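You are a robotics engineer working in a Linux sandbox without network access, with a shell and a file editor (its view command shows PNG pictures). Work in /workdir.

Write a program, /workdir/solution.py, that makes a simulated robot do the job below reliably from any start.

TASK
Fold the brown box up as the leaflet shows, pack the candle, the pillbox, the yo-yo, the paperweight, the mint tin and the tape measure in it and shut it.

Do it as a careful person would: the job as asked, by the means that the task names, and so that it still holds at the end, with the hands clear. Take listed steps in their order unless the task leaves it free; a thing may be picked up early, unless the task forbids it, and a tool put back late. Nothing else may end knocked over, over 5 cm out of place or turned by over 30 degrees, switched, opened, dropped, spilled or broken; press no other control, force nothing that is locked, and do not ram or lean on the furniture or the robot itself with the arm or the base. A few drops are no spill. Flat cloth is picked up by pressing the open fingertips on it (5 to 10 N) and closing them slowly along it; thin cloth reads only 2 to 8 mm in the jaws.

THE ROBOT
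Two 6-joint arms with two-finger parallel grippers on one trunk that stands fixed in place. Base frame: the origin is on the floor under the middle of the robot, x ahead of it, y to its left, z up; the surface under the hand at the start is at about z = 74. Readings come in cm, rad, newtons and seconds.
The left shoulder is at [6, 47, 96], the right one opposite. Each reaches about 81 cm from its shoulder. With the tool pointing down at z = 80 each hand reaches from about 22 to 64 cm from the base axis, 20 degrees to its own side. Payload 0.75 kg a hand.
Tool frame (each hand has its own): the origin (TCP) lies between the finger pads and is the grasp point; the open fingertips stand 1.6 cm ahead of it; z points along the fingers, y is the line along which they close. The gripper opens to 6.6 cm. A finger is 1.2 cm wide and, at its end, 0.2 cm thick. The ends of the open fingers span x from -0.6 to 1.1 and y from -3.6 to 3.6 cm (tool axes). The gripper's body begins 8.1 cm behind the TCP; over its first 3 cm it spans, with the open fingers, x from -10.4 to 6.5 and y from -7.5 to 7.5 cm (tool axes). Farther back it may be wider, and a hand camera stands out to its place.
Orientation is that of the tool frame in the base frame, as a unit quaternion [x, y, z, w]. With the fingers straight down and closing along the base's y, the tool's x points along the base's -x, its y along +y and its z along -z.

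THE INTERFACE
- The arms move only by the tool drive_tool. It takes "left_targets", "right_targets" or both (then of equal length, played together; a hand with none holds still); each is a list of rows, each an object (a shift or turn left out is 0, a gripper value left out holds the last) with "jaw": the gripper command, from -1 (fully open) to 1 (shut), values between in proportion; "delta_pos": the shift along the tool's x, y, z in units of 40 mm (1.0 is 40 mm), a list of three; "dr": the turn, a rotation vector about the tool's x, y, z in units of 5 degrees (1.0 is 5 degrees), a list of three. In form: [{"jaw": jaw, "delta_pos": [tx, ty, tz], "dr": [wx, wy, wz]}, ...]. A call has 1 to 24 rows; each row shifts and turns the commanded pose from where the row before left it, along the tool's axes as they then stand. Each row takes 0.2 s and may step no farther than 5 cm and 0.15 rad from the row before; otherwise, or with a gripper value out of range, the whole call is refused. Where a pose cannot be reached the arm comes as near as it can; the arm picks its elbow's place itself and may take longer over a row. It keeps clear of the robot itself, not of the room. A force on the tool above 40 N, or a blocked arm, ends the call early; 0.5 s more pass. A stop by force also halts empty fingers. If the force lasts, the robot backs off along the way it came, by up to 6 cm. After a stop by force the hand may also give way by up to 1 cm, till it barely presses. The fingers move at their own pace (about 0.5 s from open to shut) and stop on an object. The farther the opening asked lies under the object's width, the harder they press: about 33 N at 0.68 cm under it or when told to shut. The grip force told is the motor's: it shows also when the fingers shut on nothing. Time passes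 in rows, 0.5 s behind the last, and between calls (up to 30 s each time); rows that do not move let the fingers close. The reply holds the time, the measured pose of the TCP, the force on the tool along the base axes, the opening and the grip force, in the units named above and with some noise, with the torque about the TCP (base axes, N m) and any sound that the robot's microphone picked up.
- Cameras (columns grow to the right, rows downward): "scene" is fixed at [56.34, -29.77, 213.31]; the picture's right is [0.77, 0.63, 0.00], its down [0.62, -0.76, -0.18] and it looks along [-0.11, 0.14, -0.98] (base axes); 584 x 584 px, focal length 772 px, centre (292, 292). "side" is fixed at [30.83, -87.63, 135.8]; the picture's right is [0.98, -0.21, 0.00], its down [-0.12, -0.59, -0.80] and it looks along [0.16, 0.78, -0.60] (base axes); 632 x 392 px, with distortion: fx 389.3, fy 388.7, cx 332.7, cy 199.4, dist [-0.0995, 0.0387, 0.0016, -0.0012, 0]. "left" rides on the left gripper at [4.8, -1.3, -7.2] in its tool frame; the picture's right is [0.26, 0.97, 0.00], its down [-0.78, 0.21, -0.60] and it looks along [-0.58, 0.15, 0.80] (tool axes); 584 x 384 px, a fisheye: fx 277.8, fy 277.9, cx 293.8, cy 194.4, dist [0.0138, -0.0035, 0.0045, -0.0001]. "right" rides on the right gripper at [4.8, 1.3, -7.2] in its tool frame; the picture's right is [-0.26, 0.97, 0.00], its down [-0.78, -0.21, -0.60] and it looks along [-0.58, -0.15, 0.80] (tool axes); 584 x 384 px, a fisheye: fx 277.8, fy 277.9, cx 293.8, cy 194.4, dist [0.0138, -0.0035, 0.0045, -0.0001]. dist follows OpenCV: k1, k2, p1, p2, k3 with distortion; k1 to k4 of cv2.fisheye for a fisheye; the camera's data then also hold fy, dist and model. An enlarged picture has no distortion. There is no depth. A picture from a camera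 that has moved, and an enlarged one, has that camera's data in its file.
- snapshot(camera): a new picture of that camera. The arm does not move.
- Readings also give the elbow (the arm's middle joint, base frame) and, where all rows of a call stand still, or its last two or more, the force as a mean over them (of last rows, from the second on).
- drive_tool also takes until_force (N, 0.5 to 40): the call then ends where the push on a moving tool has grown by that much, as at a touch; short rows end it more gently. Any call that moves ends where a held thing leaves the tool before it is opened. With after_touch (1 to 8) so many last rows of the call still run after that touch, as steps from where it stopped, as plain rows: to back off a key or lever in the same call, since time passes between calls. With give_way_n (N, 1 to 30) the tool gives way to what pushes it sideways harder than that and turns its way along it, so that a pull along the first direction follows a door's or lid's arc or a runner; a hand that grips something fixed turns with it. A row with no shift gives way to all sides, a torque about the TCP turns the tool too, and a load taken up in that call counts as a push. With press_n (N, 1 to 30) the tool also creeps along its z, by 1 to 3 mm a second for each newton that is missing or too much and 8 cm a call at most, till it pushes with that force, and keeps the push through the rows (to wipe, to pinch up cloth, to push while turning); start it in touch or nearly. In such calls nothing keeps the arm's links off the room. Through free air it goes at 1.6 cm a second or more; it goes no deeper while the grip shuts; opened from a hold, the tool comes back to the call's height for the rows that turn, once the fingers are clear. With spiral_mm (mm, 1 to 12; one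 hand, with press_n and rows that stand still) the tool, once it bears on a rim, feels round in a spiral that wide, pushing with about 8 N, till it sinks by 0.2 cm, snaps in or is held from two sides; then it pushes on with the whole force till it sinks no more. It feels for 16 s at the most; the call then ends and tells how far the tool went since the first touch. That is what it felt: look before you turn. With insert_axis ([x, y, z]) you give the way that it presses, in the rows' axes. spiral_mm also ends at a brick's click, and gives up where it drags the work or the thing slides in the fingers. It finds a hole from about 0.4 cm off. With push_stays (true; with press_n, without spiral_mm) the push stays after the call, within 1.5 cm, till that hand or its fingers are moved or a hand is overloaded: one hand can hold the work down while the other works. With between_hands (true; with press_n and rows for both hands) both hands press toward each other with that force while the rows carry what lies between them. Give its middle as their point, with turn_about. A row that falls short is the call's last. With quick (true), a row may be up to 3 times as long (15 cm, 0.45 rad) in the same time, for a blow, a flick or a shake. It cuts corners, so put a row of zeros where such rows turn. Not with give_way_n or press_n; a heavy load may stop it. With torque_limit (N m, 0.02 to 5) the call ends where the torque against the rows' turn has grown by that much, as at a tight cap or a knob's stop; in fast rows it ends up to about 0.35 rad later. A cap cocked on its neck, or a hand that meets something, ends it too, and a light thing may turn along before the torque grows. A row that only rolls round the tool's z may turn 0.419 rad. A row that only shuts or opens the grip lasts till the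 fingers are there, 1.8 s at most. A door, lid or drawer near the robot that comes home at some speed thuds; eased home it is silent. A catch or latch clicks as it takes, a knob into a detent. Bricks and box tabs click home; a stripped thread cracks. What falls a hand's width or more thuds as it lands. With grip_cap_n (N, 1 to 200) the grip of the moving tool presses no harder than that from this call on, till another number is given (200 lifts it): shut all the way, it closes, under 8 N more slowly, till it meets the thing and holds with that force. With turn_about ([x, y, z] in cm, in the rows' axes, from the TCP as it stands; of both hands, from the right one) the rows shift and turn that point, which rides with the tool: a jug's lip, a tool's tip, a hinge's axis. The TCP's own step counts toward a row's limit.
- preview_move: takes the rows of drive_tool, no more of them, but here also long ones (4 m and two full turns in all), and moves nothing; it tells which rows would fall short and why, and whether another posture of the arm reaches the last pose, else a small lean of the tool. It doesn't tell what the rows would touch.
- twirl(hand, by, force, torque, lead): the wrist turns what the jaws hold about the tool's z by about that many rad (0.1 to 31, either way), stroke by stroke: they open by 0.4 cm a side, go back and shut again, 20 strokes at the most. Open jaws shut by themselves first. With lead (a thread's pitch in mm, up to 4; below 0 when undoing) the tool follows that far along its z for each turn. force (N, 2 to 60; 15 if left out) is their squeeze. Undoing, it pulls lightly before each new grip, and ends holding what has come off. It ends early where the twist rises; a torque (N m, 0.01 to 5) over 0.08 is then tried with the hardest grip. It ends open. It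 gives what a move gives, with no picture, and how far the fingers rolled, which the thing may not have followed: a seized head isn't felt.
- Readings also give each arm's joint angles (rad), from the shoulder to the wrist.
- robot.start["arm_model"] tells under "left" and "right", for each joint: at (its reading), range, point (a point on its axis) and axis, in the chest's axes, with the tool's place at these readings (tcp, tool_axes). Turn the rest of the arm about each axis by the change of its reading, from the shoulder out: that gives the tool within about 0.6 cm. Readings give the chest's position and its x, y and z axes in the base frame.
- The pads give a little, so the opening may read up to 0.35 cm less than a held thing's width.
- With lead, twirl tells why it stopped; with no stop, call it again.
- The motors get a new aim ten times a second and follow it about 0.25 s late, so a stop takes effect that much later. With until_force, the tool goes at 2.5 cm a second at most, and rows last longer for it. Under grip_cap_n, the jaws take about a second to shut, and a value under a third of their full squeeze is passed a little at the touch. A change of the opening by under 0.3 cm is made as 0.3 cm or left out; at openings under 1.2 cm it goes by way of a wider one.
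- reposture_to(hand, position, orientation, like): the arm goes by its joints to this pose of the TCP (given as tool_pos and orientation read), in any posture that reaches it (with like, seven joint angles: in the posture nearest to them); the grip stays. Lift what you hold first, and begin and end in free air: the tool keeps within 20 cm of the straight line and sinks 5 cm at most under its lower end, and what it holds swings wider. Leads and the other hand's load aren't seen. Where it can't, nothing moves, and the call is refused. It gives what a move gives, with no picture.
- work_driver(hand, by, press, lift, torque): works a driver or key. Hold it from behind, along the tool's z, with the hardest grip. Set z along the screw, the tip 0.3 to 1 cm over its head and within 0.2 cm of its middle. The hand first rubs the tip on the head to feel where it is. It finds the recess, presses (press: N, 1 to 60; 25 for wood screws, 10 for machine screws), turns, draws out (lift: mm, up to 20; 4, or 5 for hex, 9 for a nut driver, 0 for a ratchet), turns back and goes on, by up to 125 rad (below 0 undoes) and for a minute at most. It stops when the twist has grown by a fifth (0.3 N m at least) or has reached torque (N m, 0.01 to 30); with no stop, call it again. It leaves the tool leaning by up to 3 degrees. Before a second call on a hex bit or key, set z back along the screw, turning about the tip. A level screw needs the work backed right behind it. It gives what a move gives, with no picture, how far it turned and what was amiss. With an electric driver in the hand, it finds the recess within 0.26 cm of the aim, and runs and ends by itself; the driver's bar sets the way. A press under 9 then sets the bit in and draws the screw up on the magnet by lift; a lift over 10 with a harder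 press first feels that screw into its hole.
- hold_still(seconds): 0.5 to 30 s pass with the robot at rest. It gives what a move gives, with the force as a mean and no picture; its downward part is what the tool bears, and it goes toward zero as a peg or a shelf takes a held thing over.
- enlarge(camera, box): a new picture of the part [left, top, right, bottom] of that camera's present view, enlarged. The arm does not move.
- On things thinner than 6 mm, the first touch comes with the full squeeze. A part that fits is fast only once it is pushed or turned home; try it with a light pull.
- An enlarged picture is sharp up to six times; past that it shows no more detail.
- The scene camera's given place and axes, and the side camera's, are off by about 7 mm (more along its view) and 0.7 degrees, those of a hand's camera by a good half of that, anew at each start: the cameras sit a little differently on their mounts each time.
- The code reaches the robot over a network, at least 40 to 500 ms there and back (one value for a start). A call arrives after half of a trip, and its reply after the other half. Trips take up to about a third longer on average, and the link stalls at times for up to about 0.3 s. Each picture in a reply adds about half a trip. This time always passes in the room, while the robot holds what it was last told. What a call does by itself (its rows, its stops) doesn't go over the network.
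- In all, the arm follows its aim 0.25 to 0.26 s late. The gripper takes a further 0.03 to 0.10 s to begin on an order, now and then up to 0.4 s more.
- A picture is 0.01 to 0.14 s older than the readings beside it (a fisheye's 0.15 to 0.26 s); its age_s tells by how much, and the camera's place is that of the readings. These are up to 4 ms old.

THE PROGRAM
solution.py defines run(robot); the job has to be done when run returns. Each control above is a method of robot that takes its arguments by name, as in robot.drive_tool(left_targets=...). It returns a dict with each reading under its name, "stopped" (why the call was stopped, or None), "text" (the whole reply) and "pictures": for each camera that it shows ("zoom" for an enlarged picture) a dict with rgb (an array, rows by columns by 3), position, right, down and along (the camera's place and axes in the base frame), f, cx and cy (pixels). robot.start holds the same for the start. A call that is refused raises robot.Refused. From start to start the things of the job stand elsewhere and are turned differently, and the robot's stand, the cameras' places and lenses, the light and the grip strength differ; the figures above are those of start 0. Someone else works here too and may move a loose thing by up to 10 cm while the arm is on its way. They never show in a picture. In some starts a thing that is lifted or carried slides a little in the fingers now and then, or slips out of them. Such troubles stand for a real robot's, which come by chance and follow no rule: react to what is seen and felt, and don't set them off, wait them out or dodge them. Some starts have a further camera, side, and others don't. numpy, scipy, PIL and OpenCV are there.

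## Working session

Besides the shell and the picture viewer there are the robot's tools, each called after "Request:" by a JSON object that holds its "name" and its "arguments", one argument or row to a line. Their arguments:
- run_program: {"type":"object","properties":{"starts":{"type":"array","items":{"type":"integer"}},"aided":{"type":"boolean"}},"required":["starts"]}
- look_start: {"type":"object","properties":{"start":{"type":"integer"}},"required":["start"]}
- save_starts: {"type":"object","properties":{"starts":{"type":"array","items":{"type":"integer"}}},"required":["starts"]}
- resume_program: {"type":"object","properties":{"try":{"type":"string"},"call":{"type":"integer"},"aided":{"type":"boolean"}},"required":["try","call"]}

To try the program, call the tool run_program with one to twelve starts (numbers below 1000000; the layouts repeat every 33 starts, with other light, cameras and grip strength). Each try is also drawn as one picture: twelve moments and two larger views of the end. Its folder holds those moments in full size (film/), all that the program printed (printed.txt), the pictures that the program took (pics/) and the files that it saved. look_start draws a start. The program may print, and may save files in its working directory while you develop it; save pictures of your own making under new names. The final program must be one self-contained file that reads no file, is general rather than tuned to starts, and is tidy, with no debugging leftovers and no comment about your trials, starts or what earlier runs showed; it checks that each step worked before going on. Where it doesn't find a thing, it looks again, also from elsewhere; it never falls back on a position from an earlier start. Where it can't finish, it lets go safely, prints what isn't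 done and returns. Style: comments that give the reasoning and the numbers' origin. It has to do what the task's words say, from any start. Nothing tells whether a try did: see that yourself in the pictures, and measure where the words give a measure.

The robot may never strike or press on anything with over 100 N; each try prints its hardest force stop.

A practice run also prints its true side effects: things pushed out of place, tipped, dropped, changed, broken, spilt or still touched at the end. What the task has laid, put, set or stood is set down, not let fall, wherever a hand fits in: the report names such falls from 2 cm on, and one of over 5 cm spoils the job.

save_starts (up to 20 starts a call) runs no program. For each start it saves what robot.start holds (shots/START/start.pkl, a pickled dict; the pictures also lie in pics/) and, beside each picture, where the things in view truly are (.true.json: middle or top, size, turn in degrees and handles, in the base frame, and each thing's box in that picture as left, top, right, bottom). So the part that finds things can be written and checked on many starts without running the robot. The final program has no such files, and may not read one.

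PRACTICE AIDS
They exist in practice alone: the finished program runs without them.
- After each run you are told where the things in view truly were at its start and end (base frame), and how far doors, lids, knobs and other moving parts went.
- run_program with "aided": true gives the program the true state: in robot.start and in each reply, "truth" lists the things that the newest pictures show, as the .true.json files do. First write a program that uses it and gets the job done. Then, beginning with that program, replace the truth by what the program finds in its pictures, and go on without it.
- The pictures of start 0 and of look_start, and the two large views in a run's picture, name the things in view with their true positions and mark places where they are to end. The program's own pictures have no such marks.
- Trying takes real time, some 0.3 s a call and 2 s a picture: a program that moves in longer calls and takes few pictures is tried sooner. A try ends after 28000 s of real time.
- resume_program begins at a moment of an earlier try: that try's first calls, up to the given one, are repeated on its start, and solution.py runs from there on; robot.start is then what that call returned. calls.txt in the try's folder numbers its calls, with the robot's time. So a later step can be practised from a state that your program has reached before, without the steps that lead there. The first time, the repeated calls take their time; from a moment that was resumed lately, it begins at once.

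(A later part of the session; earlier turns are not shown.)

```bash
cd /workdir; ls; wc -l s/*.py; cat w/build.sh; cat s/e_fit.py
```

```text
pics
runs
s
shots
solution.py
start0
trace.txt
w
   226 s/a_geo.py
   261 s/b_arms.py
   190 s/c_box.py
   123 s/d_cam.py
   223 s/e_fit.py
   181 s/f_room.py
   747 s/g_steps.py
   455 s/h_pack.py
   283 s/i_job.py
  2689 total
#!/bin/bash
# build.sh [TRUST] [RESUME] [UNTIL]
cd /workdir; cat s/*.py w/dev.py > solution.py
printf 'VERBOSE=%s\nRESUME="%s"\nUNTIL="%s"\nFROM="%s"\n' "${1:-1}" "$2" "$3" "$4" >> solution.py
python3 -c "exec(open('/workdir/solution.py').read())"; rm -f out.txt


# ------------------------------------------------------------------------------- fitting the box to pictures

class Lines:
    """The lines of the box that a camera should see, and how strongly its picture shows them."""

    def __init__(self, camera, box, panels=None):
        points, along = box.lines()
        wanted = np.tile((EDGE_HINGE == 0) | (box.edge_angles() > 25), 2)
        if panels is not None:
            wanted &= np.tile(np.isin(EDGE_PANEL, panels), 2)
        index = np.flatnonzero(wanted & ~camera.misses(points))
        sight = points[index] - camera.p
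        index = index[box.cast(camera.p, unit(sight))[0] > np.linalg.norm(sight, axis=1) - 0.1]
        pixels = camera.project(points[index])
        tangent = unit(camera.project(points[index] + 0.02 * along[index]) - pixels + 1e-9)
        normal = tangent[:, ::-1] * (1, -1)
        # Card on one side only makes an outline, known by its colour; any other line is a change of shade.
        card = box.cast(camera.p, camera.rays(pixels[:, None] + normal[:, None] * vec(-2.5, -0.4, 0.4, 2.5)[:, None]))[1] >= 0
        polarity = card[:, 1].astype(int) - card[:, 2]
        keep = np.where(polarity == 0, card[:, 0] & card[:, 3], (card[:, 0] != card[:, 3]) & camera.on_table(pixels))
        self.camera, self.index, self.polarity = camera, index[keep], polarity[keep]
        self.pixels, self.tangent, self.normal = pixels[keep], tangent[keep], normal[keep]
        # An edge that is seen end-on crowds its samples on a few pixels, and each of them tells so much less.
        self.length = np.linalg.norm(np.cross(along[self.index], unit(points[self.index] - camera.p)), axis=1)

    def strength(self, radius):
        """Offsets across the lines, and at each of them the step in the picture; 1 is a clear edge."""
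        offsets = np.arange(-radius - 1.5, radius + 1.6, 0.5)
        if not len(self.index):
            return offsets[3:-3], np.zeros((0, len(offsets) - 6))
        across = self.pixels[:, None] + self.normal[:, None] * offsets[:, None]
        profile = np.mean([sample(self.camera.features, across + k * self.tangent[:, None], np.nan)
                           for k in (-1.5, 0, 1.5)], 0)
        step = np.nan_to_num(profile[:, :-6] - profile[:, 6:])
        polarity = self.polarity[:, None]
        return offsets[3:-3], np.where(polarity, polarity * step[..., 0] / 0.3, abs(step[..., 1]) / 0.25)

    def nearest(self, radius):
        """For each line the offset of the nearest clear edge, and whether there is one."""
        offsets, strength = self.strength(radius)
        best = (np.minimum(strength, 0.8) * np.exp(-0.5 * (offsets / radius) ** 2) + 0.1 * strength).argmax(1)
        peak = strength[np.arange(len(best)), best]
        weights = np.clip(strength - peak[:, None] / 2, 0, None) * (abs(offsets - offsets[best][:, None]) <= 2)
        return (weights * offsets).sum(1) / (weights.sum(1) + 1e-9), peak > 0.35

    def support(self, radius=1.5):
        """How well each line is borne out, from 0 to 1."""
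        return np.clip(self.strength(radius)[1].max(1), 0, 1)

    def score(self):
        """Lines that lie on edges count for the shape, the more the closer; the others count against it."""
        offsets, strength = self.strength(3)
        close = (np.clip(strength, 0, 1) * np.exp(-0.5 * (offsets / 2.5) ** 2)).max(1) + 0.1 * np.tanh(strength[:, 6])
        return ((close - 0.4) * np.where(self.polarity, 1.0, 0.7) * self.length).sum()


class Fit(NamedTuple):
    box: Box
    camera: Camera
    count: int              # outline samples in view
    share: float            # of them, those that the picture bears out
    certainty: np.ndarray   # inverse covariance of the camera's shift and turn


def fit_edges(camera, box, radii, box_play=(0, 0), camera_play=(0, 0), panels=None):
    """Adjust box and camera till the model's lines lie on the picture's edges.

    Edges are sought within each of `radii` pixels in turn. A play is how far place (cm) and turn (degrees)
    may be off; 0 holds them fixed."""
    play = np.r_[[camera_play[0]] * 3, [np.radians(camera_play[1])] * 3, [box_play[0]] * 2, box_play[1]]
    free = np.flatnonzero(play)

    def state(x):
        return (camera.placed(camera.p + x[:3], spin(x[3:6]) @ camera.R),
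                box.moved(box.origin + vec(*x[6:8], 0), box.yaw + x[8]))

    def across(x, lines):
        seen_by, shape = state(x)
        return (seen_by.project(shape.lines()[0][lines.index]) * lines.normal).sum(1)

    x, certainty = np.zeros(len(play)), np.eye(len(free))
    for radius in radii:
        lines = Lines(*state(x), panels)
        offset, found = lines.nearest(radius)
        trust = found * np.where(lines.polarity, 1.0, 0.5 if radius < 5 else 0.0)
        here = across(x, lines)
        slope = np.array([across(x + 0.001 * k, lines) - here for k in np.diag(play)[free]]).T / 0.001
        step, spread = np.zeros(len(free)), max(0.5, radius / 5)
        for _ in range(4):
            # Neighbouring samples err alike, so about six of them count as one.
            weight = trust / (spread ** 2 + (slope @ step - offset) ** 2) / 6
            certainty = slope.T @ (slope * weight[:, None]) + np.eye(len(free))
            step = np.linalg.solve(certainty, slope.T @ (weight * offset) - x[free] / play[free])
        x[free] += step * play[free]
    lines = Lines(*state(x))
    borne = lines.support(1.0)[lines.polarity != 0] > 0.45
    return Fit(*state(x)[::-1], len(borne), borne.sum() / max(len(borne), 1),
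               (certainty / np.outer(play[free], play[free]))[:6, :6])


def carried_by(hinge):
    """The panels that turn with this hinge."""
    family = [hinge]
    for name in HINGES:
        if PANELS[name].parent in family:
            family.append(name)
    return [NAMES.index(name) for name in family]


def likeliest(cameras, shapes, hinge):
    """Of several shapes that differ in what a hinge carries, the one whose lines the pictures show best."""
    # An unfolded ear lies in line with a wall's outline; unless that counts too, the ear takes the credit for it.
    panels = carried_by("floor" if hinge.endswith(" ear") else hinge)
    return max(shapes, key=lambda shape: sum(Lines(camera, shape, panels).score() for camera in cameras))


def shapes_of(box, hinge):
    """The shapes to choose from when a hinge may stand anywhere."""
    if hinge == "front wall":
        # The strip bends at its top crease first, and at the inner one when that is square. Unless it is
        # rolled round the ears, it springs well back from upright.
        return [box.folded({hinge: wall, "wall top": min(bend, 88), "inner wall": max(bend - 88, 0)})
                for wall in range(0, 73, 6) for bend in range(0, 133, 12)] + [box.folded(ROLLED)]
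    if hinge == "back wall":
        # Both creases spring back by half unless the tuck holds them; one that is unbroken stays flat.
        sprung = [(wall, lid) for wall in range(0, 55, 3) for lid in range(0, 49, 6) if lid < wall + 10]
        held = [(wall, lid) for wall in (84, 87, 90) for lid in range(66, 94, 6)]
        return [box.folded({hinge: wall, "lid": lid}) for wall, lid in sprung + held if box.angles["lid"] > 4 or not lid]
    # A crease that was bent well never lies flat again. An ear may stand outward, having been pressed on the
    # flat card while its side wall was bent over.
    least = -36 if hinge.endswith(" ear") and box.angles[hinge] < 20 else max(0.5 * box.angles[hinge] - 14, 0)
    return [box.folded({hinge: angle}) for angle in range(-36, 112, 3) if angle >= least]


def place_box(scene, box, panels=None):
    """The box's place in a scene picture, given about how it is folded and turned."""
    rough = find_box(scene, box, np.arange(-12, 13, 3))[0]
    anew = fit_edges(scene, rough, (14, 9, 6, 4, 3), box_play=(1.5, 3), panels=panels)
    # Where the arms hide much, a wrong place can match the silhouette; the old place then fits the lines better.
    unmoved = fit_edges(scene, box, (4, 3), box_play=(0.5, 1), panels=panels)
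    return max(anew, unmoved, key=lambda fit: Lines(scene, fit.box, panels).score())


def read_box(scene, slant, box, hinges):
    """The box's place and folds, starting from what they were; `hinges` may have changed a lot.

    From above, a flap that lies flat looks like one that is raised by 25 degrees; the hand camera's slanting
    view tells them apart."""
    def cameras():
        return scene, fit_edges(slant, box, (6, 4, 3), camera_play=(0.25, 0.5)).camera

    if "back wall" in hinges and box.angles["lid"] > 4:
        # A lid that was pushed over is shut or has sprung back; the two are so unlike that each is placed by
        # itself. A sprung lid stands so high that a few degrees shift it far, so only the tray tells the place.
        tray = place_box(scene, box.folded(SPRUNG), sorted(set(range(len(NAMES))) - set(carried_by("back wall")))).box
        box = likeliest([scene], shapes_of(tray, "back wall") + [place_box(scene, box.folded(SHUT)).box], "floor")
    else:
        box = place_box(scene, box).box
    for _ in range(2 * bool(hinges)):       # a wrong shape is misplaced, and a misplaced box is misread
        for hinge in hinges:
            box = likeliest(cameras(), shapes_of(box, hinge), hinge)
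        box = fit_edges(scene, box, (9, 6, 4, 3), box_play=(1, 2)).box
    if "back wall" in hinges and box.angles["lid"] > 60:
        for _ in range(2):      # the slanting view is set anew by the first choice
            box = likeliest(cameras(), [box] + [box.folded({**TUCKED, "lid": k}) for k in range(76, 93, 4)], "floor")
    both = cameras()
    for changes in ((0, 4, -4, 8, -8, 12, -12), (0, 1.5, -1.5)):    # a crease's friction lets it rest so far apart
        for hinge in box.loose_hinges():
            box = likeliest(both, [box.folded({hinge: box.angles[hinge] + k}) for k in changes], hinge)
    return fit_edges(scene, box, (3, 2, 2), box_play=(0.5, 1))


# --------------------------------------------------------------------------------------------- calibration

class Sighting(NamedTuple):
    """A hand camera's pose as the readings give it, and as found from the blank's outline."""
    hand: str
    q: np.ndarray
    given: Pose
    found: Pose
    weight: np.ndarray


def true_camera(hand, q, given, zero, mount):
    read, true = forward(hand, q), forward(hand, q + zero)
    return Pose(true.p + true.R @ (read.R.T @ (given.p - read.p) + mount[:3]),
                true.R @ spin(mount[3:]) @ read.R.T @ given.R)


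def sighting_of(hand, q, given, fit):
    # The gears' backlash adds about 0.06 cm and 0.004 rad to what the picture leaves open.
    covariance = np.linalg.inv(fit.certainty) + np.diag([0.06 ** 2] * 3 + [0.004 ** 2] * 3)
    return Sighting(hand, q, given, Pose(fit.camera.p, fit.camera.R), np.linalg.cholesky(np.linalg.inv(covariance)).T)


def calibrate(arms, sightings, pivot):
    """Find the joints' zero errors and the cameras' mounts that explain the sightings.

    The blank's place is known from the scene camera only, so all that was found from it may be off by a shift
    and a turn on the table; the function that puts this right is returned."""
    # How far each may be off: arm joints, wrist joints, the mount's place and turn; then that shift and turn.
    play = np.r_[np.tile(np.repeat([0.015, 0.04, 0.6, 0.01], 3), 2), 2, 2, 2]
    first = {arm.hand: 12 * k for k, arm in enumerate(arms)}

    def put_right(pose, x):
        return pose.turned(turn(UP, x[26]), pivot).shifted(vec(*x[24:26], 0))

    def errors(scaled):
        x, gaps = scaled * play, [scaled]
        for seen in sightings:
            model = true_camera(seen.hand, seen.q, seen.given, *x[first[seen.hand]:][:12].reshape(2, 6))
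            found = put_right(seen.found, x)
            gaps.append(seen.weight @ np.r_[model.p - found.p, rotation_vector(model.R @ found.R.T)])
        return np.concatenate(gaps)

    guess = np.r_[np.ravel([(arm.zero, arm.mount) for arm in arms]), 0, 0, 0]
    best = least_squares(errors, guess / play, loss="soft_l1", f_scale=2, ftol=1e-3).x * play
    for arm in arms:
        arm.zero, arm.mount = best[first[arm.hand]:][:12].reshape(2, 6)
        arm.stand()
    return lambda pose: put_right(pose, best)
```

```bash
cd /workdir; cat s/c_box.py s/f_room.py
```

```text
# ----------------------------------------------------------------------------------------------- box model
# Box frame: origin under the middle of the floor, Y toward the front wall, X toward the "far" side (the box
# is worked with its front to the robot's left). Outlines are measured on the flat blank.

CARD = 0.3                          # thickness; every hinge lies in the middle of it
HALF_WIDTH, HALF_DEPTH = 10.15, 8.65
WALL, ROLL_TOP, INNER_WALL, BACK_WALL, LID = 4.51, 0.67, 4.29, 4.57, 16.28     # hinge to hinge or edge
RIM = 4.8                           # height of the rolled front wall
ENDS = {"far": 1, "near": -1}


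class Panel(NamedTuple):
    parent: Optional[str]
    hinge: np.ndarray       # middle of the crease, on the flat blank
    out: np.ndarray         # direction from the crease to the free edge, on the flat blank
    outline: list           # counter-clockwise


def mirrored(points):
    return [(-x, y) for x, y in points[::-1]]


def blank_panels():
    def panel(parent, x, y, out, outline):
        return Panel(parent, vec(x, y, CARD / 2), out, outline)

    def across(parent, y, out, half):
        return panel(parent, 0, y, out, half + mirrored(half))

    panels = {
        "floor": across(None, 0, Y, [(10.15, -8.65), (10.15, 8.65)]),
        "front wall": across("floor", 8.65, Y, [(10.2, 8.65), (10.33, 9.25), (10.33, 13.16)]),
        "wall top": across("front wall", 13.16, Y, [(9.92, 13.16), (9.92, 13.83)]),
        "inner wall": across("wall top", 13.83, Y, [(9.92, 13.83), (9.62, 18.12), (7.37, 18.12), (7.18, 18.43),
                                                    (4.08, 18.43), (3.88, 18.12)]),
        "back wall": across("floor", -8.65, -Y, [(10.19, -13.22), (10.19, -8.65)]),
        "lid": across("back wall", -13.22, -Y, [(9.66, -29.5), (9.66, -13.22)]),
        "tuck": across("lid", -29.5, -Y, [(8.08, -33.24), (9.28, -29.5)]),
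    }
    for end, s in ENDS.items():
        flip = list if s > 0 else mirrored
        side = f"{end} side"
        panels[side] = panel("floor", 10.15 * s, 0, s * X, flip([(10.15, -8.3), (14.7, -8.3), (14.7, 8.3),
                                                                 (10.15, 8.3)]))
        panels[f"{end} front ear"] = panel(side, 12.5 * s, 8.3, Y, flip([
            (10.52, 8.3), (14.51, 8.3), (14.51, 12.2), (13.52, 14.17), (10.52, 14.17)]))
        panels[f"{end} back ear"] = panel(side, 12.5 * s, -8.3, -Y, flip([
            (10.52, -8.3), (10.52, -13.63), (13.52, -13.63), (14.51, -11.62), (14.51, -8.3)]))
        panels[f"{end} wing"] = panel("lid", 9.66 * s, -22.5, s * X, flip([
            (9.66, -13.8), (9.66, -28.95), (13.45, -27.45), (13.45, -17.93), (12.47, -16.05), (11.52, -14.78),
            (10.61, -14.08)]))
    return panels


PANELS = blank_panels()
NAMES = list(PANELS)
HINGES = NAMES[1:]
CELL, CORNER = 0.04, vec(-16, -35)      # grain and origin of the blank's raster


def blank_raster():
    """Which panel each point of the flat blank belongs to; -1 beside it."""
    raster = np.full((1400, 800), -1, np.int16)
    for k, panel in enumerate(PANELS.values()):
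        corners = ((np.array(panel.outline) - CORNER) / CELL - 0.5) * 16
        cv2.fillPoly(raster, [np.round(corners).astype(np.int32)], k, shift=4)
    return raster


RASTER = blank_raster()


def panel_under(xy):
    cells = np.clip((xy - CORNER) / CELL, 0, [799, 1399]).astype(int)
    return RASTER[cells[..., 1], cells[..., 0]]


def edge_samples(spacing=0.45):
    """Points along all cut edges and creases: panel, place, outward normal and the crease's hinge or 0."""
    samples = []
    for k, panel in enumerate(PANELS.values()):
        corners = np.array(panel.outline, float)
        for a, b in zip(corners, np.roll(corners, -1, 0)):
            length = np.linalg.norm(b - a)
            count, normal = int((length - 0.3) / spacing), vec(b[1] - a[1], a[0] - b[0]) / length
            for share in (np.arange(count) + 0.5) / max(count, 1):
                place = a + (b - a) * (0.15 + share * (length - 0.3)) / length
                beyond = panel_under(place + 0.08 * normal)
                if beyond < 0 or NAMES[beyond] == panel.parent or PANELS[NAMES[beyond]].parent == NAMES[k]:
                    samples.append((k, (*place, CARD / 2), (*normal, 0), max(k, beyond) * (beyond >= 0)))
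    return [np.array(column) for column in zip(*samples)]


EDGE_PANEL, EDGE_PLACE, EDGE_NORMAL, EDGE_HINGE = edge_samples()
# The rolled front wall holds itself, its ears and the sides square.
ROLLED = {"front wall": 90, "wall top": 83, "inner wall": 97, "far side": 90, "near side": 90,
          "far front ear": 90, "near front ear": 90}
# So do the walls hold all that hangs on the lid, once its tuck is in.
TUCKED = {"back wall": 88, "tuck": 88, "far wing": 90, "near wing": 90, "far back ear": 90, "near back ear": 90}
SHUT = {**TUCKED, "lid": 90}
SPRUNG = {"back wall": 47, "lid": 31, "tuck": 76}       # where they rest if the tuck does not hold


class Box:
    """Where the box stands and how far each crease is folded."""

    def __init__(self, origin, yaw, angles=None):
        self.origin, self.yaw = vec(*origin), float(yaw)
        self.angles = dict(angles or dict.fromkeys(HINGES, 0.0))

    def moved(self, origin, yaw):
        return Box(origin, yaw, self.angles)

    def put(self, pose):
        return self.moved(pose.p, np.degrees(np.arctan2(pose.R[1, 0], pose.R[0, 0])))

    def folded(self, angles):
        return Box(self.origin, self.yaw, {**self.angles, **angles})

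    @property
    def R(self):
        return turn(UP, self.yaw)

    def point(self, local):
        return self.origin + local @ self.R.T

    def local(self, point):
        return (point - self.origin) @ self.R

    def world(self, pose):
        return Pose(self.point(pose.p), self.R @ pose.R, pose.opening)

    def own(self, pose):
        return Pose(self.local(pose.p), self.R.T @ pose.R, pose.opening)

    def holds(self, point):
        return (abs(self.local(point)[:2]) < (HALF_WIDTH, HALF_DEPTH)).all()

    def frames(self):
        """For each panel the rotation and shift that take the flat blank's points to the base frame."""
        frames = {"floor": (self.R, self.origin)}
        for name in HINGES:
            panel = PANELS[name]
            R, t = frames[panel.parent]
            fold = turn(np.cross(panel.out, UP), self.angles[name])
            frames[name] = (R @ fold, t + R @ (panel.hinge - fold @ panel.hinge))
        return [np.array(column) for column in zip(*(frames[name] for name in NAMES))]

    def edges(self):
        R, t = self.frames()
        return np.einsum("nij,nj->ni", R[EDGE_PANEL], EDGE_PLACE) + t[EDGE_PANEL]

    def lines(self):
        """Every edge sample on the inner and then on the outer face, and the edge's direction there."""
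        R = self.frames()[0][EDGE_PANEL]
        middle, out, face = self.edges(), np.einsum("nij,nj->ni", R, EDGE_NORMAL), R[..., 2]
        # The inner faces of a folded crease meet short of the hinge.
        short = np.tan(np.radians(np.clip(self.edge_angles(), 0, 120) / 2))
        inner = middle + (face - out * short[:, None]) * CARD / 2
        return np.r_[inner, middle - face * CARD / 2], np.tile(np.cross(out, face), (2, 1))

    def edge_angles(self):
        return vec(0, *(self.angles[name] for name in HINGES))[EDGE_HINGE]

    def has(self, angles):
        return angles.items() <= self.angles.items()

    def loose_hinges(self):
        """The creases that are bent and free to swing."""
        held = HINGES if self.has(TUCKED) else ROLLED if self.has(ROLLED) else ()
        return [name for name in HINGES if self.angles[name] > 4 and name not in held]

    def cast(self, eye, rays):
        """How far each ray goes till it meets card, and the panel that it meets (-1: none)."""
        depth, met = np.full(rays.shape[:-1], np.inf), np.full(rays.shape[:-1], -1)
        for k, (R, t) in enumerate(zip(*self.frames())):
            start, along = (eye - t) @ R, rays @ R
            for face in (0.0, CARD / 2, CARD):
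                reach = (face - start[2]) / (along[..., 2] + 1e-12)
                hit = (reach > 0) & (reach < depth) & (panel_under(start[:2] + reach[..., None] * along[..., :2]) == k)
                depth[hit], met[hit] = reach[hit], k
        return depth, met

    def front_profile(self):
        """Joints of the front wall's strip as (y, z) from its hinge, and the direction of each piece."""
        slopes = np.cumsum([self.angles[name] for name in ("front wall", "wall top", "inner wall")])
        pieces = np.c_[cos(slopes), sin(slopes)] * vec(WALL, ROLL_TOP, INNER_WALL)[:, None]
        return np.cumsum(pieces, 0), slopes


# ------------------------------------------------------------------------------------------ the table's map

CARD_WARMTH = 0.46      # how much warmer card is than the grey table, under any light
BOARD_TOP, THING_TOP, BASKET_TOP = 0.9, 3.6, 7.6       # heights over the table


def neutral_of(view, seen):
    """Warmth and lightness of the table, the commonest bright and colourless surface in a view."""
    warm, light = warmth(view)[seen], lightness(view)[seen]
    plain = (abs(warm) < 0.25) & (light > np.percentile(light, 35))
    counts, edges = np.histogram(warm[plain], 25, (-0.25, 0.25))
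    common = plain & (abs(warm - edges[counts.argmax()] - 0.01) < 0.03)
    return np.median(warm[common]), np.median(light[common])


def find_box(camera, box, turns):
    """Slide the box's silhouette over the card-coloured parts of the table, turned by each of `turns`."""
    grid = Grid((0, -90), (90, 45), 0.5)
    view, seen = grid.view(camera, TABLE), ~camera.misses(grid.points(TABLE))
    neutral, table_light = neutral_of(view, seen)
    card = np.clip((warmth(view) - neutral) / CARD_WARMTH * 2 - 1, -1, 1)
    card[~seen | ((card < 0) & (lightness(view) < table_light - 0.7))] = 0      # the robot hides what lies there
    patch = Grid(box.origin[:2] - 40, box.origin[:2] + 40.1, grid.cell)
    shape = box.cast(camera.p, unit(patch.points(TABLE) - camera.p))[1] >= 0
    rim = morph(shape, cv2.MORPH_DILATE, 4) & ~shape
    # The rim weighs as much as the shape, so a stretch of wooden floor scores nothing.
    template = (shape / shape.sum() - rim / rim.sum()).astype(np.float32)
    best = (-np.inf,)
    for angle in turns:
        turned = cv2.warpAffine(template, cv2.getRotationMatrix2D((80, 80), -float(angle), 1), (161, 161))
        score = cv2.filter2D(card.astype(np.float32), -1, turned, borderType=cv2.BORDER_CONSTANT)
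        cell = np.unravel_index(score.argmax(), score.shape)
        best = max(best, (score[cell], *grid.xy[cell], angle))
    score, x, y, angle = best
    return box.moved((x, y, TABLE), (box.yaw + angle + 180) % 360 - 180), score


def parts_of(mask):
    """The connected parts of a mask, largest first."""
    count, labels, stats, _ = cv2.connectedComponentsWithStats(mask.astype(np.uint8))
    return [labels == k for k in sorted(range(1, count), key=lambda k: -stats[k, cv2.CC_STAT_AREA])]


def filled(shape, corners):
    return cv2.fillPoly(np.zeros(shape, np.uint8), [np.round(corners).astype(np.int32)], 1) > 0


def points_of(mask):
    return cv2.findNonZero(mask.astype(np.uint8))


class Room:
    """Where the table ends and how high the things on it stand."""
    LEVELS = vec(0, 1.6, 4.2, 6.2, 8.3, 11, 15, 20)

    def __init__(self, cameras, blank):
        """The pictures differ in where the arms stand; the brightest of them shows each spot."""
        self.caution = 0.0      # room that is asked on top, after a move was refused
        grid = self.grid = Grid((5, -85), (90, 65), 0.4)
        views = np.array([grid.view(camera, TABLE) for camera in cameras])
        behind = np.array([camera.misses(grid.points(TABLE)) for camera in cameras])
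        brightest = (np.array([blur(lightness(view), 2) for view in views]) - 9 * behind).argmax(0)
        view, seen = np.take_along_axis(views, brightest[None, ..., None], 0)[0], ~behind.all(0)
        self.neutral, self.light = neutral_of(view, seen)
        warm, light = blur(warmth(view), 1) - self.neutral, lightness(view) - self.light
        on_blank = morph(panel_under(blank.local(grid.points(TABLE))[..., :2]) >= 0, cv2.MORPH_DILATE, 5)

        blue = parts_of(morph(seen & (warm < -0.25), cv2.MORPH_CLOSE, 1))
        if not blue:
            raise Unfinished("the board is not in view")
        board = filled(seen.shape, cv2.boxPoints(cv2.minAreaRect(points_of(blue[0]))))
        self.off_board = grid.distance_to(board)
        open_ground = morph(seen, cv2.MORPH_ERODE, 2) & ~on_blank & (self.off_board > 1.5)

        # The table's near edge is the line that best parts its grey from the wooden floor and the robot's stand.
        near = open_ground & (abs(grid.xy[..., 1]) < 45) & (grid.xy[..., 0] < 55)
        votes, lines = np.where((abs(warm) < 0.12) & (light > -0.45), 1, -1)[near], []
        for heading in range(-70, 71, 2):
            inward = vec(cos(heading), sin(heading))
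            below, marks = np.histogram(grid.xy[near] @ inward, np.arange(0, 40, grid.cell), weights=votes)
            lines.append((np.cumsum(below).min() + votes[grid.xy[near] @ inward < 0].sum(),
                          marks[np.cumsum(below).argmin() + 1], *inward))
        self.edge = vec(*min(lines)[1:])

        # Leaflet and baskets are cream-coloured, a little warmer than the table even where that is shaded.
        standing = open_ground & (abs(warm) > 0.055) & (self.support(grid.xy) > 2)
        self.height = np.select([self.off_board < -1.8, board], [THING_TOP, BOARD_TOP], 0.0)
        brown = morph(warm > 0.2, cv2.MORPH_OPEN, 2)
        for part in parts_of(morph(morph(standing, cv2.MORPH_OPEN, 1), cv2.MORPH_CLOSE, 2)):
            if part.sum() * grid.cell ** 2 > 25:
                part = filled(part.shape, cv2.convexHull(points_of(part)))
                if len(parts_of(part & brown)) > 4:
                    # The leaflet, known by its many drawings, leans back: it rises by 1.3 cm a cm at most.
                    self.height[part] = (1 + 1.3 * grid.cell * np.cumsum(part, axis=1))[part]
                else:
                    self.height[morph(part, cv2.MORPH_DILATE, 3)] = BASKET_TOP
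        self.clear = np.array([grid.distance_to(self.height > max(level - 0.6, 0)) for level in self.LEVELS])

    def support(self, points):
        """How far inside the table's edge the points lie."""
        return points[..., :2] @ self.edge[1:] - self.edge[0]

    def clearance(self, points):
        """Level distance from each point to the nearest thing that stands as high."""
        level = np.clip(np.searchsorted(self.LEVELS, points[..., 2] - TABLE, "right") - 1, 0, None)
        cells = np.clip(np.round(self.grid.cells(points)), 0, vec(*self.height.shape[::-1]) - 1).astype(int)
        return self.clear[level, cells[..., 1], cells[..., 0]]

    def ease(self, hand, p, R):
        return np.minimum(ease(hand, p, R), self.clearance(outline_of(p, R)).min(-1) - 0.8) - self.caution


class Need(NamedTuple):
    """What a step asks of one arm: any one of the ways, each a few key poses in the box frame."""
    hand: str
    ways: dict


class Places:
    """Many places for the box, judged all at once."""

    def __init__(self, room, origins, yaws):
        self.room, self.origins, self.yaws = room, origins, yaws
        self.R = turn(UP, yaws)

    def points(self, local):
        return self.origins[:, None] + local @ np.swapaxes(self.R, 1, 2)

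    def only(self, chosen):
        return Places(self.room, self.origins[chosen], self.yaws[chosen])

    def footing(self, box):
        """Room round the box; its floor and side walls have to lie on the table."""
        clear = self.room.clearance(self.points(box.local(box.edges()[::4]))).min(1) - 0.6
        reach = HALF_WIDTH + (4.2 if box.angles["near side"] < 50 else 0)
        feet = [(-reach, 0, 0)] + [(-9, y, 0) for y in (-8, 8)] + [(-7, -26, 0)]
        return np.minimum(clear, self.room.support(self.points(np.array(feet))).min(1))

    def ease(self, hand, poses):
        p, R = self.points(np.array([pose.p for pose in poses])), self.R[:, None] @ np.array([pose.R for pose in poses])
        return np.fmin(self.room.ease(hand, p, R).min(1), wrist_ease(inverse(hand, p, R)))

    def suit(self, needs):
        worst = np.full(len(self.yaws), 9.0)
        for need in needs:
            worst = np.minimum(worst, np.max([self.ease(need.hand, poses) for poses in need.ways.values()], 0))
        return worst


def place_of(room, box):
    return Places(room, box.origin[None], vec(box.yaw))


def best_way(room, box, need):
    """The first way that has room enough, or else the roomiest."""
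    here = place_of(room, box)
    return max(need.ways, key=lambda way: min(here.ease(need.hand, need.ways[way])[0], 0.5))


def better_place(room, box, needs, later, carry):
    """Where to move the box for `needs`, with an eye on `later`; None if it is as well off where it is."""
    here = place_of(room, box)
    now = min(here.suit(needs)[0], here.footing(box)[0] + 1)
    if now >= 0:
        return None
    yaws = np.arange(-60, 36, 4.0) if carry.turns else box.yaw
    x, y, yaw = (k.ravel() for k in np.meshgrid(np.arange(26, 50.0), np.arange(-38, -4.0), yaws))
    places = Places(room, np.c_[x, y, np.full_like(x, TABLE)], yaw)
    least = min(here.footing(box)[0], 0.3) - 0.3
    for share in (1, 0.75, 0.5, 0.25):      # the way there has to be as free as the place itself
        on_the_way = Places(room, box.origin + (places.origins - box.origin) * share,
                            box.yaw + (places.yaws - box.yaw) * share)
        places = places.only(on_the_way.footing(box) >= least)
        if not len(places.yaws):
            return None
    suit = np.minimum(places.suit(needs + [carry.need]), places.footing(box) + 1)
    trip = np.linalg.norm(places.origins - box.origin, axis=1) + abs(places.yaws - box.yaw) / 4
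    best = np.argmax(np.minimum(suit, 1.5) + 0.3 * np.clip(places.suit(later), -4, 1) - 0.02 * trip)
    return box.moved(places.origins[best], places.yaws[best]) if suit[best] > now + 0.3 else None
```

```bash
cd /workdir; sed -n 1,380p s/g_steps.py
```

```text
# ------------------------------------------------------------------------------------------- folding steps
# All poses here are in the box frame. A step tells what room it needs, works, and is judged by the next look.

class Step:
    name = ""
    hinges = ()     # creases that the step may change a lot, in the order in which to look for them
    tries = 4

    def done(self, job):
        raise NotImplementedError

    def will_do(self, job):
        """Whether the job can go on although the tries are used up."""
        return False

    def needs(self, box):
        raise NotImplementedError

    def run(self, job):
        raise NotImplementedError


def blend(keys, count):
    """`count` + 1 rows spread evenly through a table of key rows."""
    places = np.linspace(0, len(keys) - 1, count + 1)
    return np.array([np.interp(places, range(len(keys)), column) for column in np.transpose(keys)]).T


def tipped(degrees):
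    """Fingers pointing down and by this much toward the box's front."""
    return vec(0, sin(degrees), -cos(degrees))


class Pin:
    """A hand that holds the box down by pressing on a spot of it."""

    def __init__(self, hand, spot, pitches, opening):
        # The fingers close across the box, which turns the hand's bulky side away from the other hand.
        self.need = Need(hand, {k: [hand_at(spot, tipped(k), SIDE[hand] * X, opening)] for k in pitches})

    def press(self, job, glance=False):
        arm, pose = job.arms[self.need.hand], self.need.ways[job.way(self.need)][0]
        job.hover(arm, pose, glance=glance)
        arm.line(job.world(pose), step=1.5)
        arm.bear(23)


class Flap(NamedTuple):
    hinge: np.ndarray
    out: np.ndarray
    length: float
    sign: int


FLAPS = {"far side": Flap(PANELS["far side"].hinge, X, 4.55, -1),
         "near side": Flap(PANELS["near side"].hinge, -X, 4.55, 1),
         "far wing": Flap(PANELS["far wing"].hinge, X, 3.79, -1),
         "near wing": Flap(PANELS["near wing"].hinge, -X, 3.79, 1),
         "tuck": Flap(PANELS["tuck"].hinge, -Y, 3.74, -1),
         "wall top": Flap(vec(0, 13.5, CARD / 2), Y, 4.62, 1)}      # its two creases act as one


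def bend_of(box):
    return box.angles["wall top"] + box.angles["inner wall"]


def resting(bent):
    """The angle to which a crease springs back after it was bent so far."""
    return max(0.55 * bent - 4.6, 0)


class Fold(Step):
    """Fold a flap with one hand: the inner fingertip holds the card down, the outer finger folds."""
    tries = 14
    ROLL = 48           # the hand rolls outward no farther, or its finger rail meets the table
    PAD_LEAN = 6        # a finger's inner face falls back from its tip by this angle

    def __init__(self, hinge, wanted, least, bend_to):
        """The flap is to rest at `wanted` degrees, for which it is bent to `bend_to`."""
        self.name, self.hinges, self.flap = f"folding the {hinge}", (hinge,), FLAPS[hinge]
        self.wanted, self.least, self.bend_to = wanted, least, bend_to
        self.felt = 0.0         # where the flap rests, going by how far the jaws carried it
        self.deeper = 0.02      # by how much the outer fingertip is pressed in farther than the inner one
        # A firm grip keeps the edge on the outer fingertip as the crease breaks. On the front strip it would
        # drag the inner fingertip over the first of the two creases.
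        self.firmly = 11 if hinge == "wall top" else 14.5
        self.just_lifted = False
        flap, signs = self.flap, (self.flap.sign, -self.flap.sign)
        self.lifting = Need("right", {
            (sign, lean, top): [self.pose(0.8, k, flap.length + 0.8, sign, lean) for k in (-6, top / 2, top)]
            for lean in (0, 10, -10) for top in (45, 40) for sign in signs})
        self.pinching = Need("right", {(sign, lean): [self.pose(*k, sign, lean) for k in (
            (1.5, 0, WIDE), (1.5, 24, 5.5), (1.5, self.ROLL, 5), (3.9, 0, WIDE), (3.9, self.ROLL, 1))]
            for sign in signs for lean in (0, 10, -10, 18, -18)})

    def angle(self, box):
        """Pictures tell small angles only to about 10 degrees; there the feel decides, unless they belie it.

        A lift that slipped may have raised the flap all the same, so after a lift they count less that error."""
        seen = bend_of(box) if self.hinges == ("wall top",) else box.angles[self.hinges[0]]
        return seen if seen >= 30 else max(self.felt * (self.felt < 40), (seen - 9) * self.just_lifted, 0)

    def done(self, job):
        return self.angle(job.box) >= self.wanted

    def will_do(self, job):
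        return self.angle(job.box) >= self.least

    def lies_flat(self, box):
        return self.angle(box) < 9      # the edge is then too low for a pad to get under it

    def needs(self, box):
        return [self.lifting, self.pinching] if self.lies_flat(box) else [self.pinching]

    def run(self, job):
        start = self.angle(job.box)
        self.just_lifted, self.felt = self.lies_flat(job.box), 0.0
        if self.just_lifted:
            self.lift(job, job.right)
        else:
            self.pinch(job, job.right, min(start, 100))

    def pose(self, inset, roll, width, sign, lean, opening=None, rise=0.0):
        """The inner fingertip stands `inset` inside the crease."""
        tip = self.flap.hinge - self.flap.out * inset + UP * CARD / 2
        # A fingertip that rolls or leans stands on its edge or corner, a little higher.
        raised = tip + UP * (rise + 0.15 * sin(roll) + 0.6 * abs(sin(lean)))
        return straddle(raised, self.flap.out, roll, width, sign, opening).pitched(lean * sign, tip)

    def lift(self, job, arm):
        """Pinch the flat flap between its cut edge and a fingertip inside its crease, and roll it up."""
        sign, lean, top = job.way(self.lifting)
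        width = min(self.flap.length + 2.1, WIDE)
        # Both tips have to bear: the inner one to hold by friction, the outer one to get all of the 3 mm edge.
        step_down = CARD - 0.03 + self.deeper
        roll = -np.degrees(step_down / width)

        def pose(roll, gap=width, opening=None, rise=0.0):
            inset = (width + gap) / 2 - self.flap.length - 0.45     # the outer tip starts 0.45 cm off the edge
            return job.world(self.pose(inset, roll, gap, sign, lean, opening, rise + max(-sin(roll) * gap - CARD, 0)))

        job.hover(arm, job.box.own(pose(roll, opening=width)))
        arm.line(pose(roll, rise=0.6))
        arm.settle()
        arm.push = -5 * UP
        arm.line(pose(roll), step=0.4)
        arm.bear(27)
        for _ in range(2):
            roll -= np.degrees(step_down / width + sign * arm.pose().R[2, 1])
            arm.follow([pose(roll)] * 2)
        # While both tips share the push, a harder grip would drag the inner one over the card.
        held = arm.grip(0, cap=11)
        job.note(f"lift H{held}")
        if self.hinges == ("wall top",) and held < self.flap.length + 0.4:
            self.deeper -= 0.03     # the inner wall's crease must not break first; the other would then stay flat
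            raise Snag("the inner fingertip slid over the crease")
        # The crease resists most just before it breaks, and more so if hurried, so the first rows are short.
        for goal, rows in ((4, 3), (14, 4), (22, 2), (30, 2), (top, 3)):
            arm.ease_off()
            arm.follow(pose(k, held) for k in np.linspace(roll, goal, rows + 1)[1:])
            roll, arm.cap = goal, self.firmly
            job.note(f"lift{arm.read('width'):.1f}/{arm.read('ft_force')[2]:.0f}")
            if arm.read("width") < min(held, self.flap.length + 0.5) - 0.5 - roll / 60:
                break
            self.felt = resting(1.3 * (roll + 3))       # the flap is a shorter lever than the pinch, and turns more
        if self.felt < 5 and self.hinges != ("wall top",):
            self.deeper, self.firmly = min(self.deeper + 0.02, 0.04), min(self.firmly + 1.5, 19)
        arm.unload(rise=0.5)
        arm.cap = 200
        arm.follow(job.world(self.pose(0, k, gap, sign, lean, gap, 0.6))
                   for k, gap in blend([(roll, arm.read("width")), (min(roll, 10), WIDE)], 4)[1:])

    def pinch_plan(self, inset, start):
        """Rows of flap angle, hand roll and opening that keep the flap's edge on one spot of the outer pad."""
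        def outer_face(angle):      # root, direction and edge, seen from the inner fingertip
            way = vec(cos(angle), sin(angle))
            root = vec(inset + way[1] * CARD / 2, -(way[0] + 1) * CARD / 2)
            return root, way, root + self.flap.length * way

        spot, roll, rows = min(outer_face(start)[2][1], 2.2), 0.0, []
        for angle in np.linspace(start, self.bend_to, int(max(self.bend_to - start, 0) / 5) + 2):
            edge = outer_face(min(angle, 125))[2]
            follows = np.arctan2(edge[1], edge[0]) - np.arcsin(min(spot / np.linalg.norm(edge), 0.99))
            roll = min(self.ROLL, max(roll, np.degrees(follows)))
            hand = np.array([(cos(roll), sin(roll)), (-sin(roll), cos(roll))])
            root, way, edge = (hand @ k for k in outer_face(angle))
            width = edge[0] - max(edge[1], 0) * np.tan(np.radians(self.PAD_LEAN))
            if root[1] < 0 < way[1] - 1e-3:     # past upright it is the fingertip that bears on the face
                width = max(width * (edge[1] > 0), root[0] - way[0] * root[1] / way[1])
            # With the flap nearly in line with the pinch, closing would only crush it.
            if rows and (width < 0.5 or (roll == self.ROLL and angle - roll < 42 and angle < 95)):
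                break
            rows.append((angle, roll, width))
        return np.array(rows)

    def pinch(self, job, arm, start):
        """Stand the inner fingertip inside the crease and close the outer finger over the raised flap."""
        sign, lean = job.way(self.pinching)
        if start >= self.wanted - 4:
            self.wanted -= 2        # a crease that comes this near may have given all it can
        inset = min(3.9, WIDE - 0.5 - self.flap.length * cos(start) - sin(start) * CARD / 2)
        plan = self.pinch_plan(inset, start)
        _, roll, width = plan[0]

        def pose(roll, width, opening, rise=0.0):
            return self.pose(inset, roll, width, sign, lean, opening, rise)

        job.hover(arm, pose(roll, WIDE, WIDE))
        arm.line(job.world(pose(roll, WIDE, WIDE, 0.5)))
        arm.settle(0.12, 2)
        arm.push = -5 * UP
        arm.line(job.world(pose(roll, WIDE, WIDE)))
        arm.bear(22)
        arm.cap = 10
        arm.follow(job.world(pose(roll, *k)) for k in blend([(WIDE, WIDE), (width, width - 0.8)], 3)[1:])
        stalled = 0.4 + np.clip(arm.read("width") - width, 0, 0.5)      # the jaws may be off the plan from the start
        for first in range(1, len(plan), 5):
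            # The jaws are asked for less than the plan so that they press; the flap holds them back by `lag`.
            part, lag = plan[first:first + 5], np.clip(arm.read("width") - arm.opening, 0, 0.8)
            asked = np.maximum(part[:, 2] - np.where(part[:, 0] < 100, 0.8, 0.3), 0)
            arm.cap = 10 if part[0, 0] < 100 else 20
            arm.ease_off()
            arm.follow(job.world(pose(roll, min(k + lag, width), k)) for (_, roll, width), k in zip(part, asked))
            angle, roll, width = part[-1]
            if arm.read("width") > width + stalled:
                break
            if arm.read("finger_force") > 3:
                self.felt = resting(angle)
        arm.unload(rise=0.4)
        arm.cap = 200
        arm.follow(job.world(pose(roll, gap, gap, 0.4))
                   for roll, gap in blend([(roll, arm.read("width")), (15, WIDE)], 8)[1:])


class Ear(Step):
    """Turn an ear in: one fingertip stands on the floor and the other swings the ear round it.

    The outer finger leans away at first so that it pushes low; a push at the top would fold the side over."""
    # Heading of the outer finger, roll, opening, share of the lean.
    SWING = blend([(-54, 6, 6.6, 1), (-38, 6, 6.6, 1), (-20, 5, 6.3, 1), (0, 4, 5.3, 0.75), (18, 4, 3.9, 0.33),
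                   (33, 4, 2.5, 0), (40, 4, 1.0, 0)], 24)

    def __init__(self, end, place):
        self.name, self.hinges = f"turning the {end} {place} ear in", (f"{end} side", f"{end} {place} ear")
        self.along, self.inward = (Y if place == "front" else -Y), -ENDS[end] * X
        self.tip = self.along * 5.8 - self.inward * (HALF_WIDTH - 2.2) + UP * CARD
        self.ways = {(first, lean, sign): [self.pose(row, lean, sign) for row in self.SWING[first::4]]
                     for lean in (24, 20) for first in (0, 4) for sign in (1, -1)}

    def pose(self, row, lean, sign, width=None):
        heading, roll, planned, share = row
        tip, width = self.tip + UP * 0.5 * sin(lean * share), width or planned
        pose = straddle(tip, self.along * cos(heading) + self.inward * sin(heading), roll, width, sign, width)
        return pose.pitched(-lean * share * sign * self.inward[0] * self.along[1], tip)

    def done(self, job):
        return job.box.angles[self.hinges[1]] >= 55

    def will_do(self, job):
        return job.box.angles[self.hinges[1]] >= 42

    def needs(self, box):
        """Where room is short the first rows are left out, unless the ear is seen to stand outward."""
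        outward = box.angles[self.hinges[1]] < -12
        return [Need("right", {way: poses for way, poses in self.ways.items() if not (outward and way[0])})]

    def run(self, job):
        arm, (first, *way) = job.right, job.way(*self.needs(job.box))
        start, aside = self.pose(self.SWING[first], *way), 0.3 * self.along - 1.1 * self.inward
        job.hover(arm, start.shifted(aside))
        arm.line(job.world(start.shifted(aside + 0.6 * UP)))
        arm.line(job.world(start.shifted(0.5 * UP)), step=0.6)
        arm.settle(0.15, 2)
        arm.push = -5 * UP
        arm.line(job.world(start))
        arm.bear(21)
        arm.cap = 8
        for last in range(first + 4, len(self.SWING), 4):
            arm.ease_off()
            arm.follow(job.world(self.pose(row, *way)) for row in self.SWING[last - 3:last + 1])
            if arm.read("width") > self.SWING[last, 2] + 0.5:
                break
        arm.follow(job.world(self.pose(self.SWING[last - k], *way, min(WIDE, self.SWING[last, 2] + k)))
                   for k in range(1, 5))
        arm.cap = 200


FRONT_HINGE = PANELS["front wall"].hinge


class RaiseFront(Step):
    """The left finger gets under the bent-up inner wall and swings the whole strip up; the right pins the floor.

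    It pushes 7.8 cm from the hinge, since a shorter lever bends the wall's top crease instead."""
    name, hinges = "raising the front wall", ("front wall",)

    def __init__(self):
        self.pin = Pin("right", vec(4, -2, CARD), (20,), 4)
        self.need = Need("left", {(roll, pitch): [self.pose(*k, pitch) for k in [(11.4, 2.5, -40), (10, 0.5, -40)]
                                                  + self.stroke(roll)[4::2] + self.retreat(roll)]
                                  for pitch in (0, -8, 8) for roll in (-12, -26, -40)})

    @staticmethod
    def stroke(roll):
        """Fingertip from the hinge (y, z) and the hand's roll, which ends as given."""
        return [(8.2, 0.5, -40), (7.9, 1.6, -40)] + [(7.8 * cos(k), 7.8 * sin(k), end) for k, end
                                                     in np.linspace((22, -40), (106, roll), 7)]

    @staticmethod
    def retreat(roll):
        return [(3, 7.8, min(roll, -25)), (6, 7.5, min(roll, -25)), (8, 12, -20)]

    @staticmethod
    def pose(y, z, roll, pitch):
        tip = FRONT_HINGE + vec(0, y, z)
        return straddle_outer(tip, Y, roll, 5.5, 1, 5.5).pitched(pitch, tip)

    def done(self, job):
        return job.box.angles["front wall"] >= 32

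    def needs(self, box):
        return [self.pin.need, self.need]

    def run(self, job):
        arm, (roll, pitch) = job.left, job.way(self.need)
        end = max(job.box.front_profile()[0][2, 0], 7.5) + 0.7

        def through(*rows, step):
            arm.line(*(job.world(self.pose(*row, pitch)) for row in rows), step=step)

        self.pin.press(job, glance=True)
        job.hover(arm, self.pose(end + 1.5, 2.5, -40, pitch), glance=False)
        through((end + 1.5, 2.5, -40), (end, 0.5, -40), step=2.5)
        arm.settle()
        through(*self.stroke(roll), step=0.7)
        through(*self.retreat(roll), step=2.5)


class RollFront(Step):
    """The left hand tips the inner wall over and squeezes the roll shut, then presses its tabs into the slots.

    The right holds a side wall upright: its ear then stops the front wall at 90 degrees, as the roll needs."""
    name, hinges = "rolling the inner wall into its slots", ("front wall",)
    # Inner fingertip from the hinge (y, z) and opening.
    OVER = [(3.5, 6.7, 4), (1.5, 7.3, 4), (-0.5, 7.4, 4)]
    DOWN = [(-2, 7.1, 4.3), (-3.1, 6.1, 4.8), (-3.5, 4.8, 5.2)]
    IN = [(-3.5, 3.4, 5.2), (-3.1, 2.4, 4.4), (-2.9, 2.2, 3.4)]
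    # The tabs scrape over the floor, so the squeeze has to act low, yet with the fingertips off the floor.
    LOW = [(-2.5, 1.8, 2.8), (-2.4, 1.1, 2.8), (-2.4, 0.6, 2.8)]
    SQUEEZE = [(-2.4 + 0.2 * k, 0.6, 2.7 - 0.3 * k) for k in range(1, 9)]
    THICK = ROLL_TOP + CARD

    def __init__(self):
        self.holding = Need("right", {0: [self.hold(90), self.hold(90).shifted(5 * UP)]})
        keys = [(7, 6.3, 4), self.OVER[-1], self.IN[0], self.LOW[-1], self.SQUEEZE[-1]]
        self.need = Need("left", {pitch: [self.pose(*k, pitch) for k in keys] for pitch in (0, -6, 6, -12, 12)})
        self.pressing = Need("left", {(k, sign): [hand_at(vec(0, HALF_DEPTH - 0.5, RIM), tipped(-k), sign * X, 5)]
                                      for k in (0, 10) for sign in (-1, 1)})
        self.presses = 0

    @staticmethod
    def hold(angle):
        return hand_at(PANELS["near side"].hinge - 4 * Y + 1.8 * vec(-cos(angle), 0, sin(angle)), -UP, X)

    def pose(self, y, z, opening, pitch, x=-2.0):
        tip = FRONT_HINGE + vec(x, y, z + 0.5 * abs(sin(pitch)))
        return straddle(tip, Y, 0, max(opening, self.THICK), 1, opening).pitched(pitch, tip)

    def done(self, job):
        return job.box.has(ROLLED) and job.rig.clicks >= 2

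    def will_do(self, job):
        return job.box.has(ROLLED)

    def needs(self, box):
        return [self.need] if box.has(ROLLED) else [self.holding, self.need]

    def run(self, job):
```

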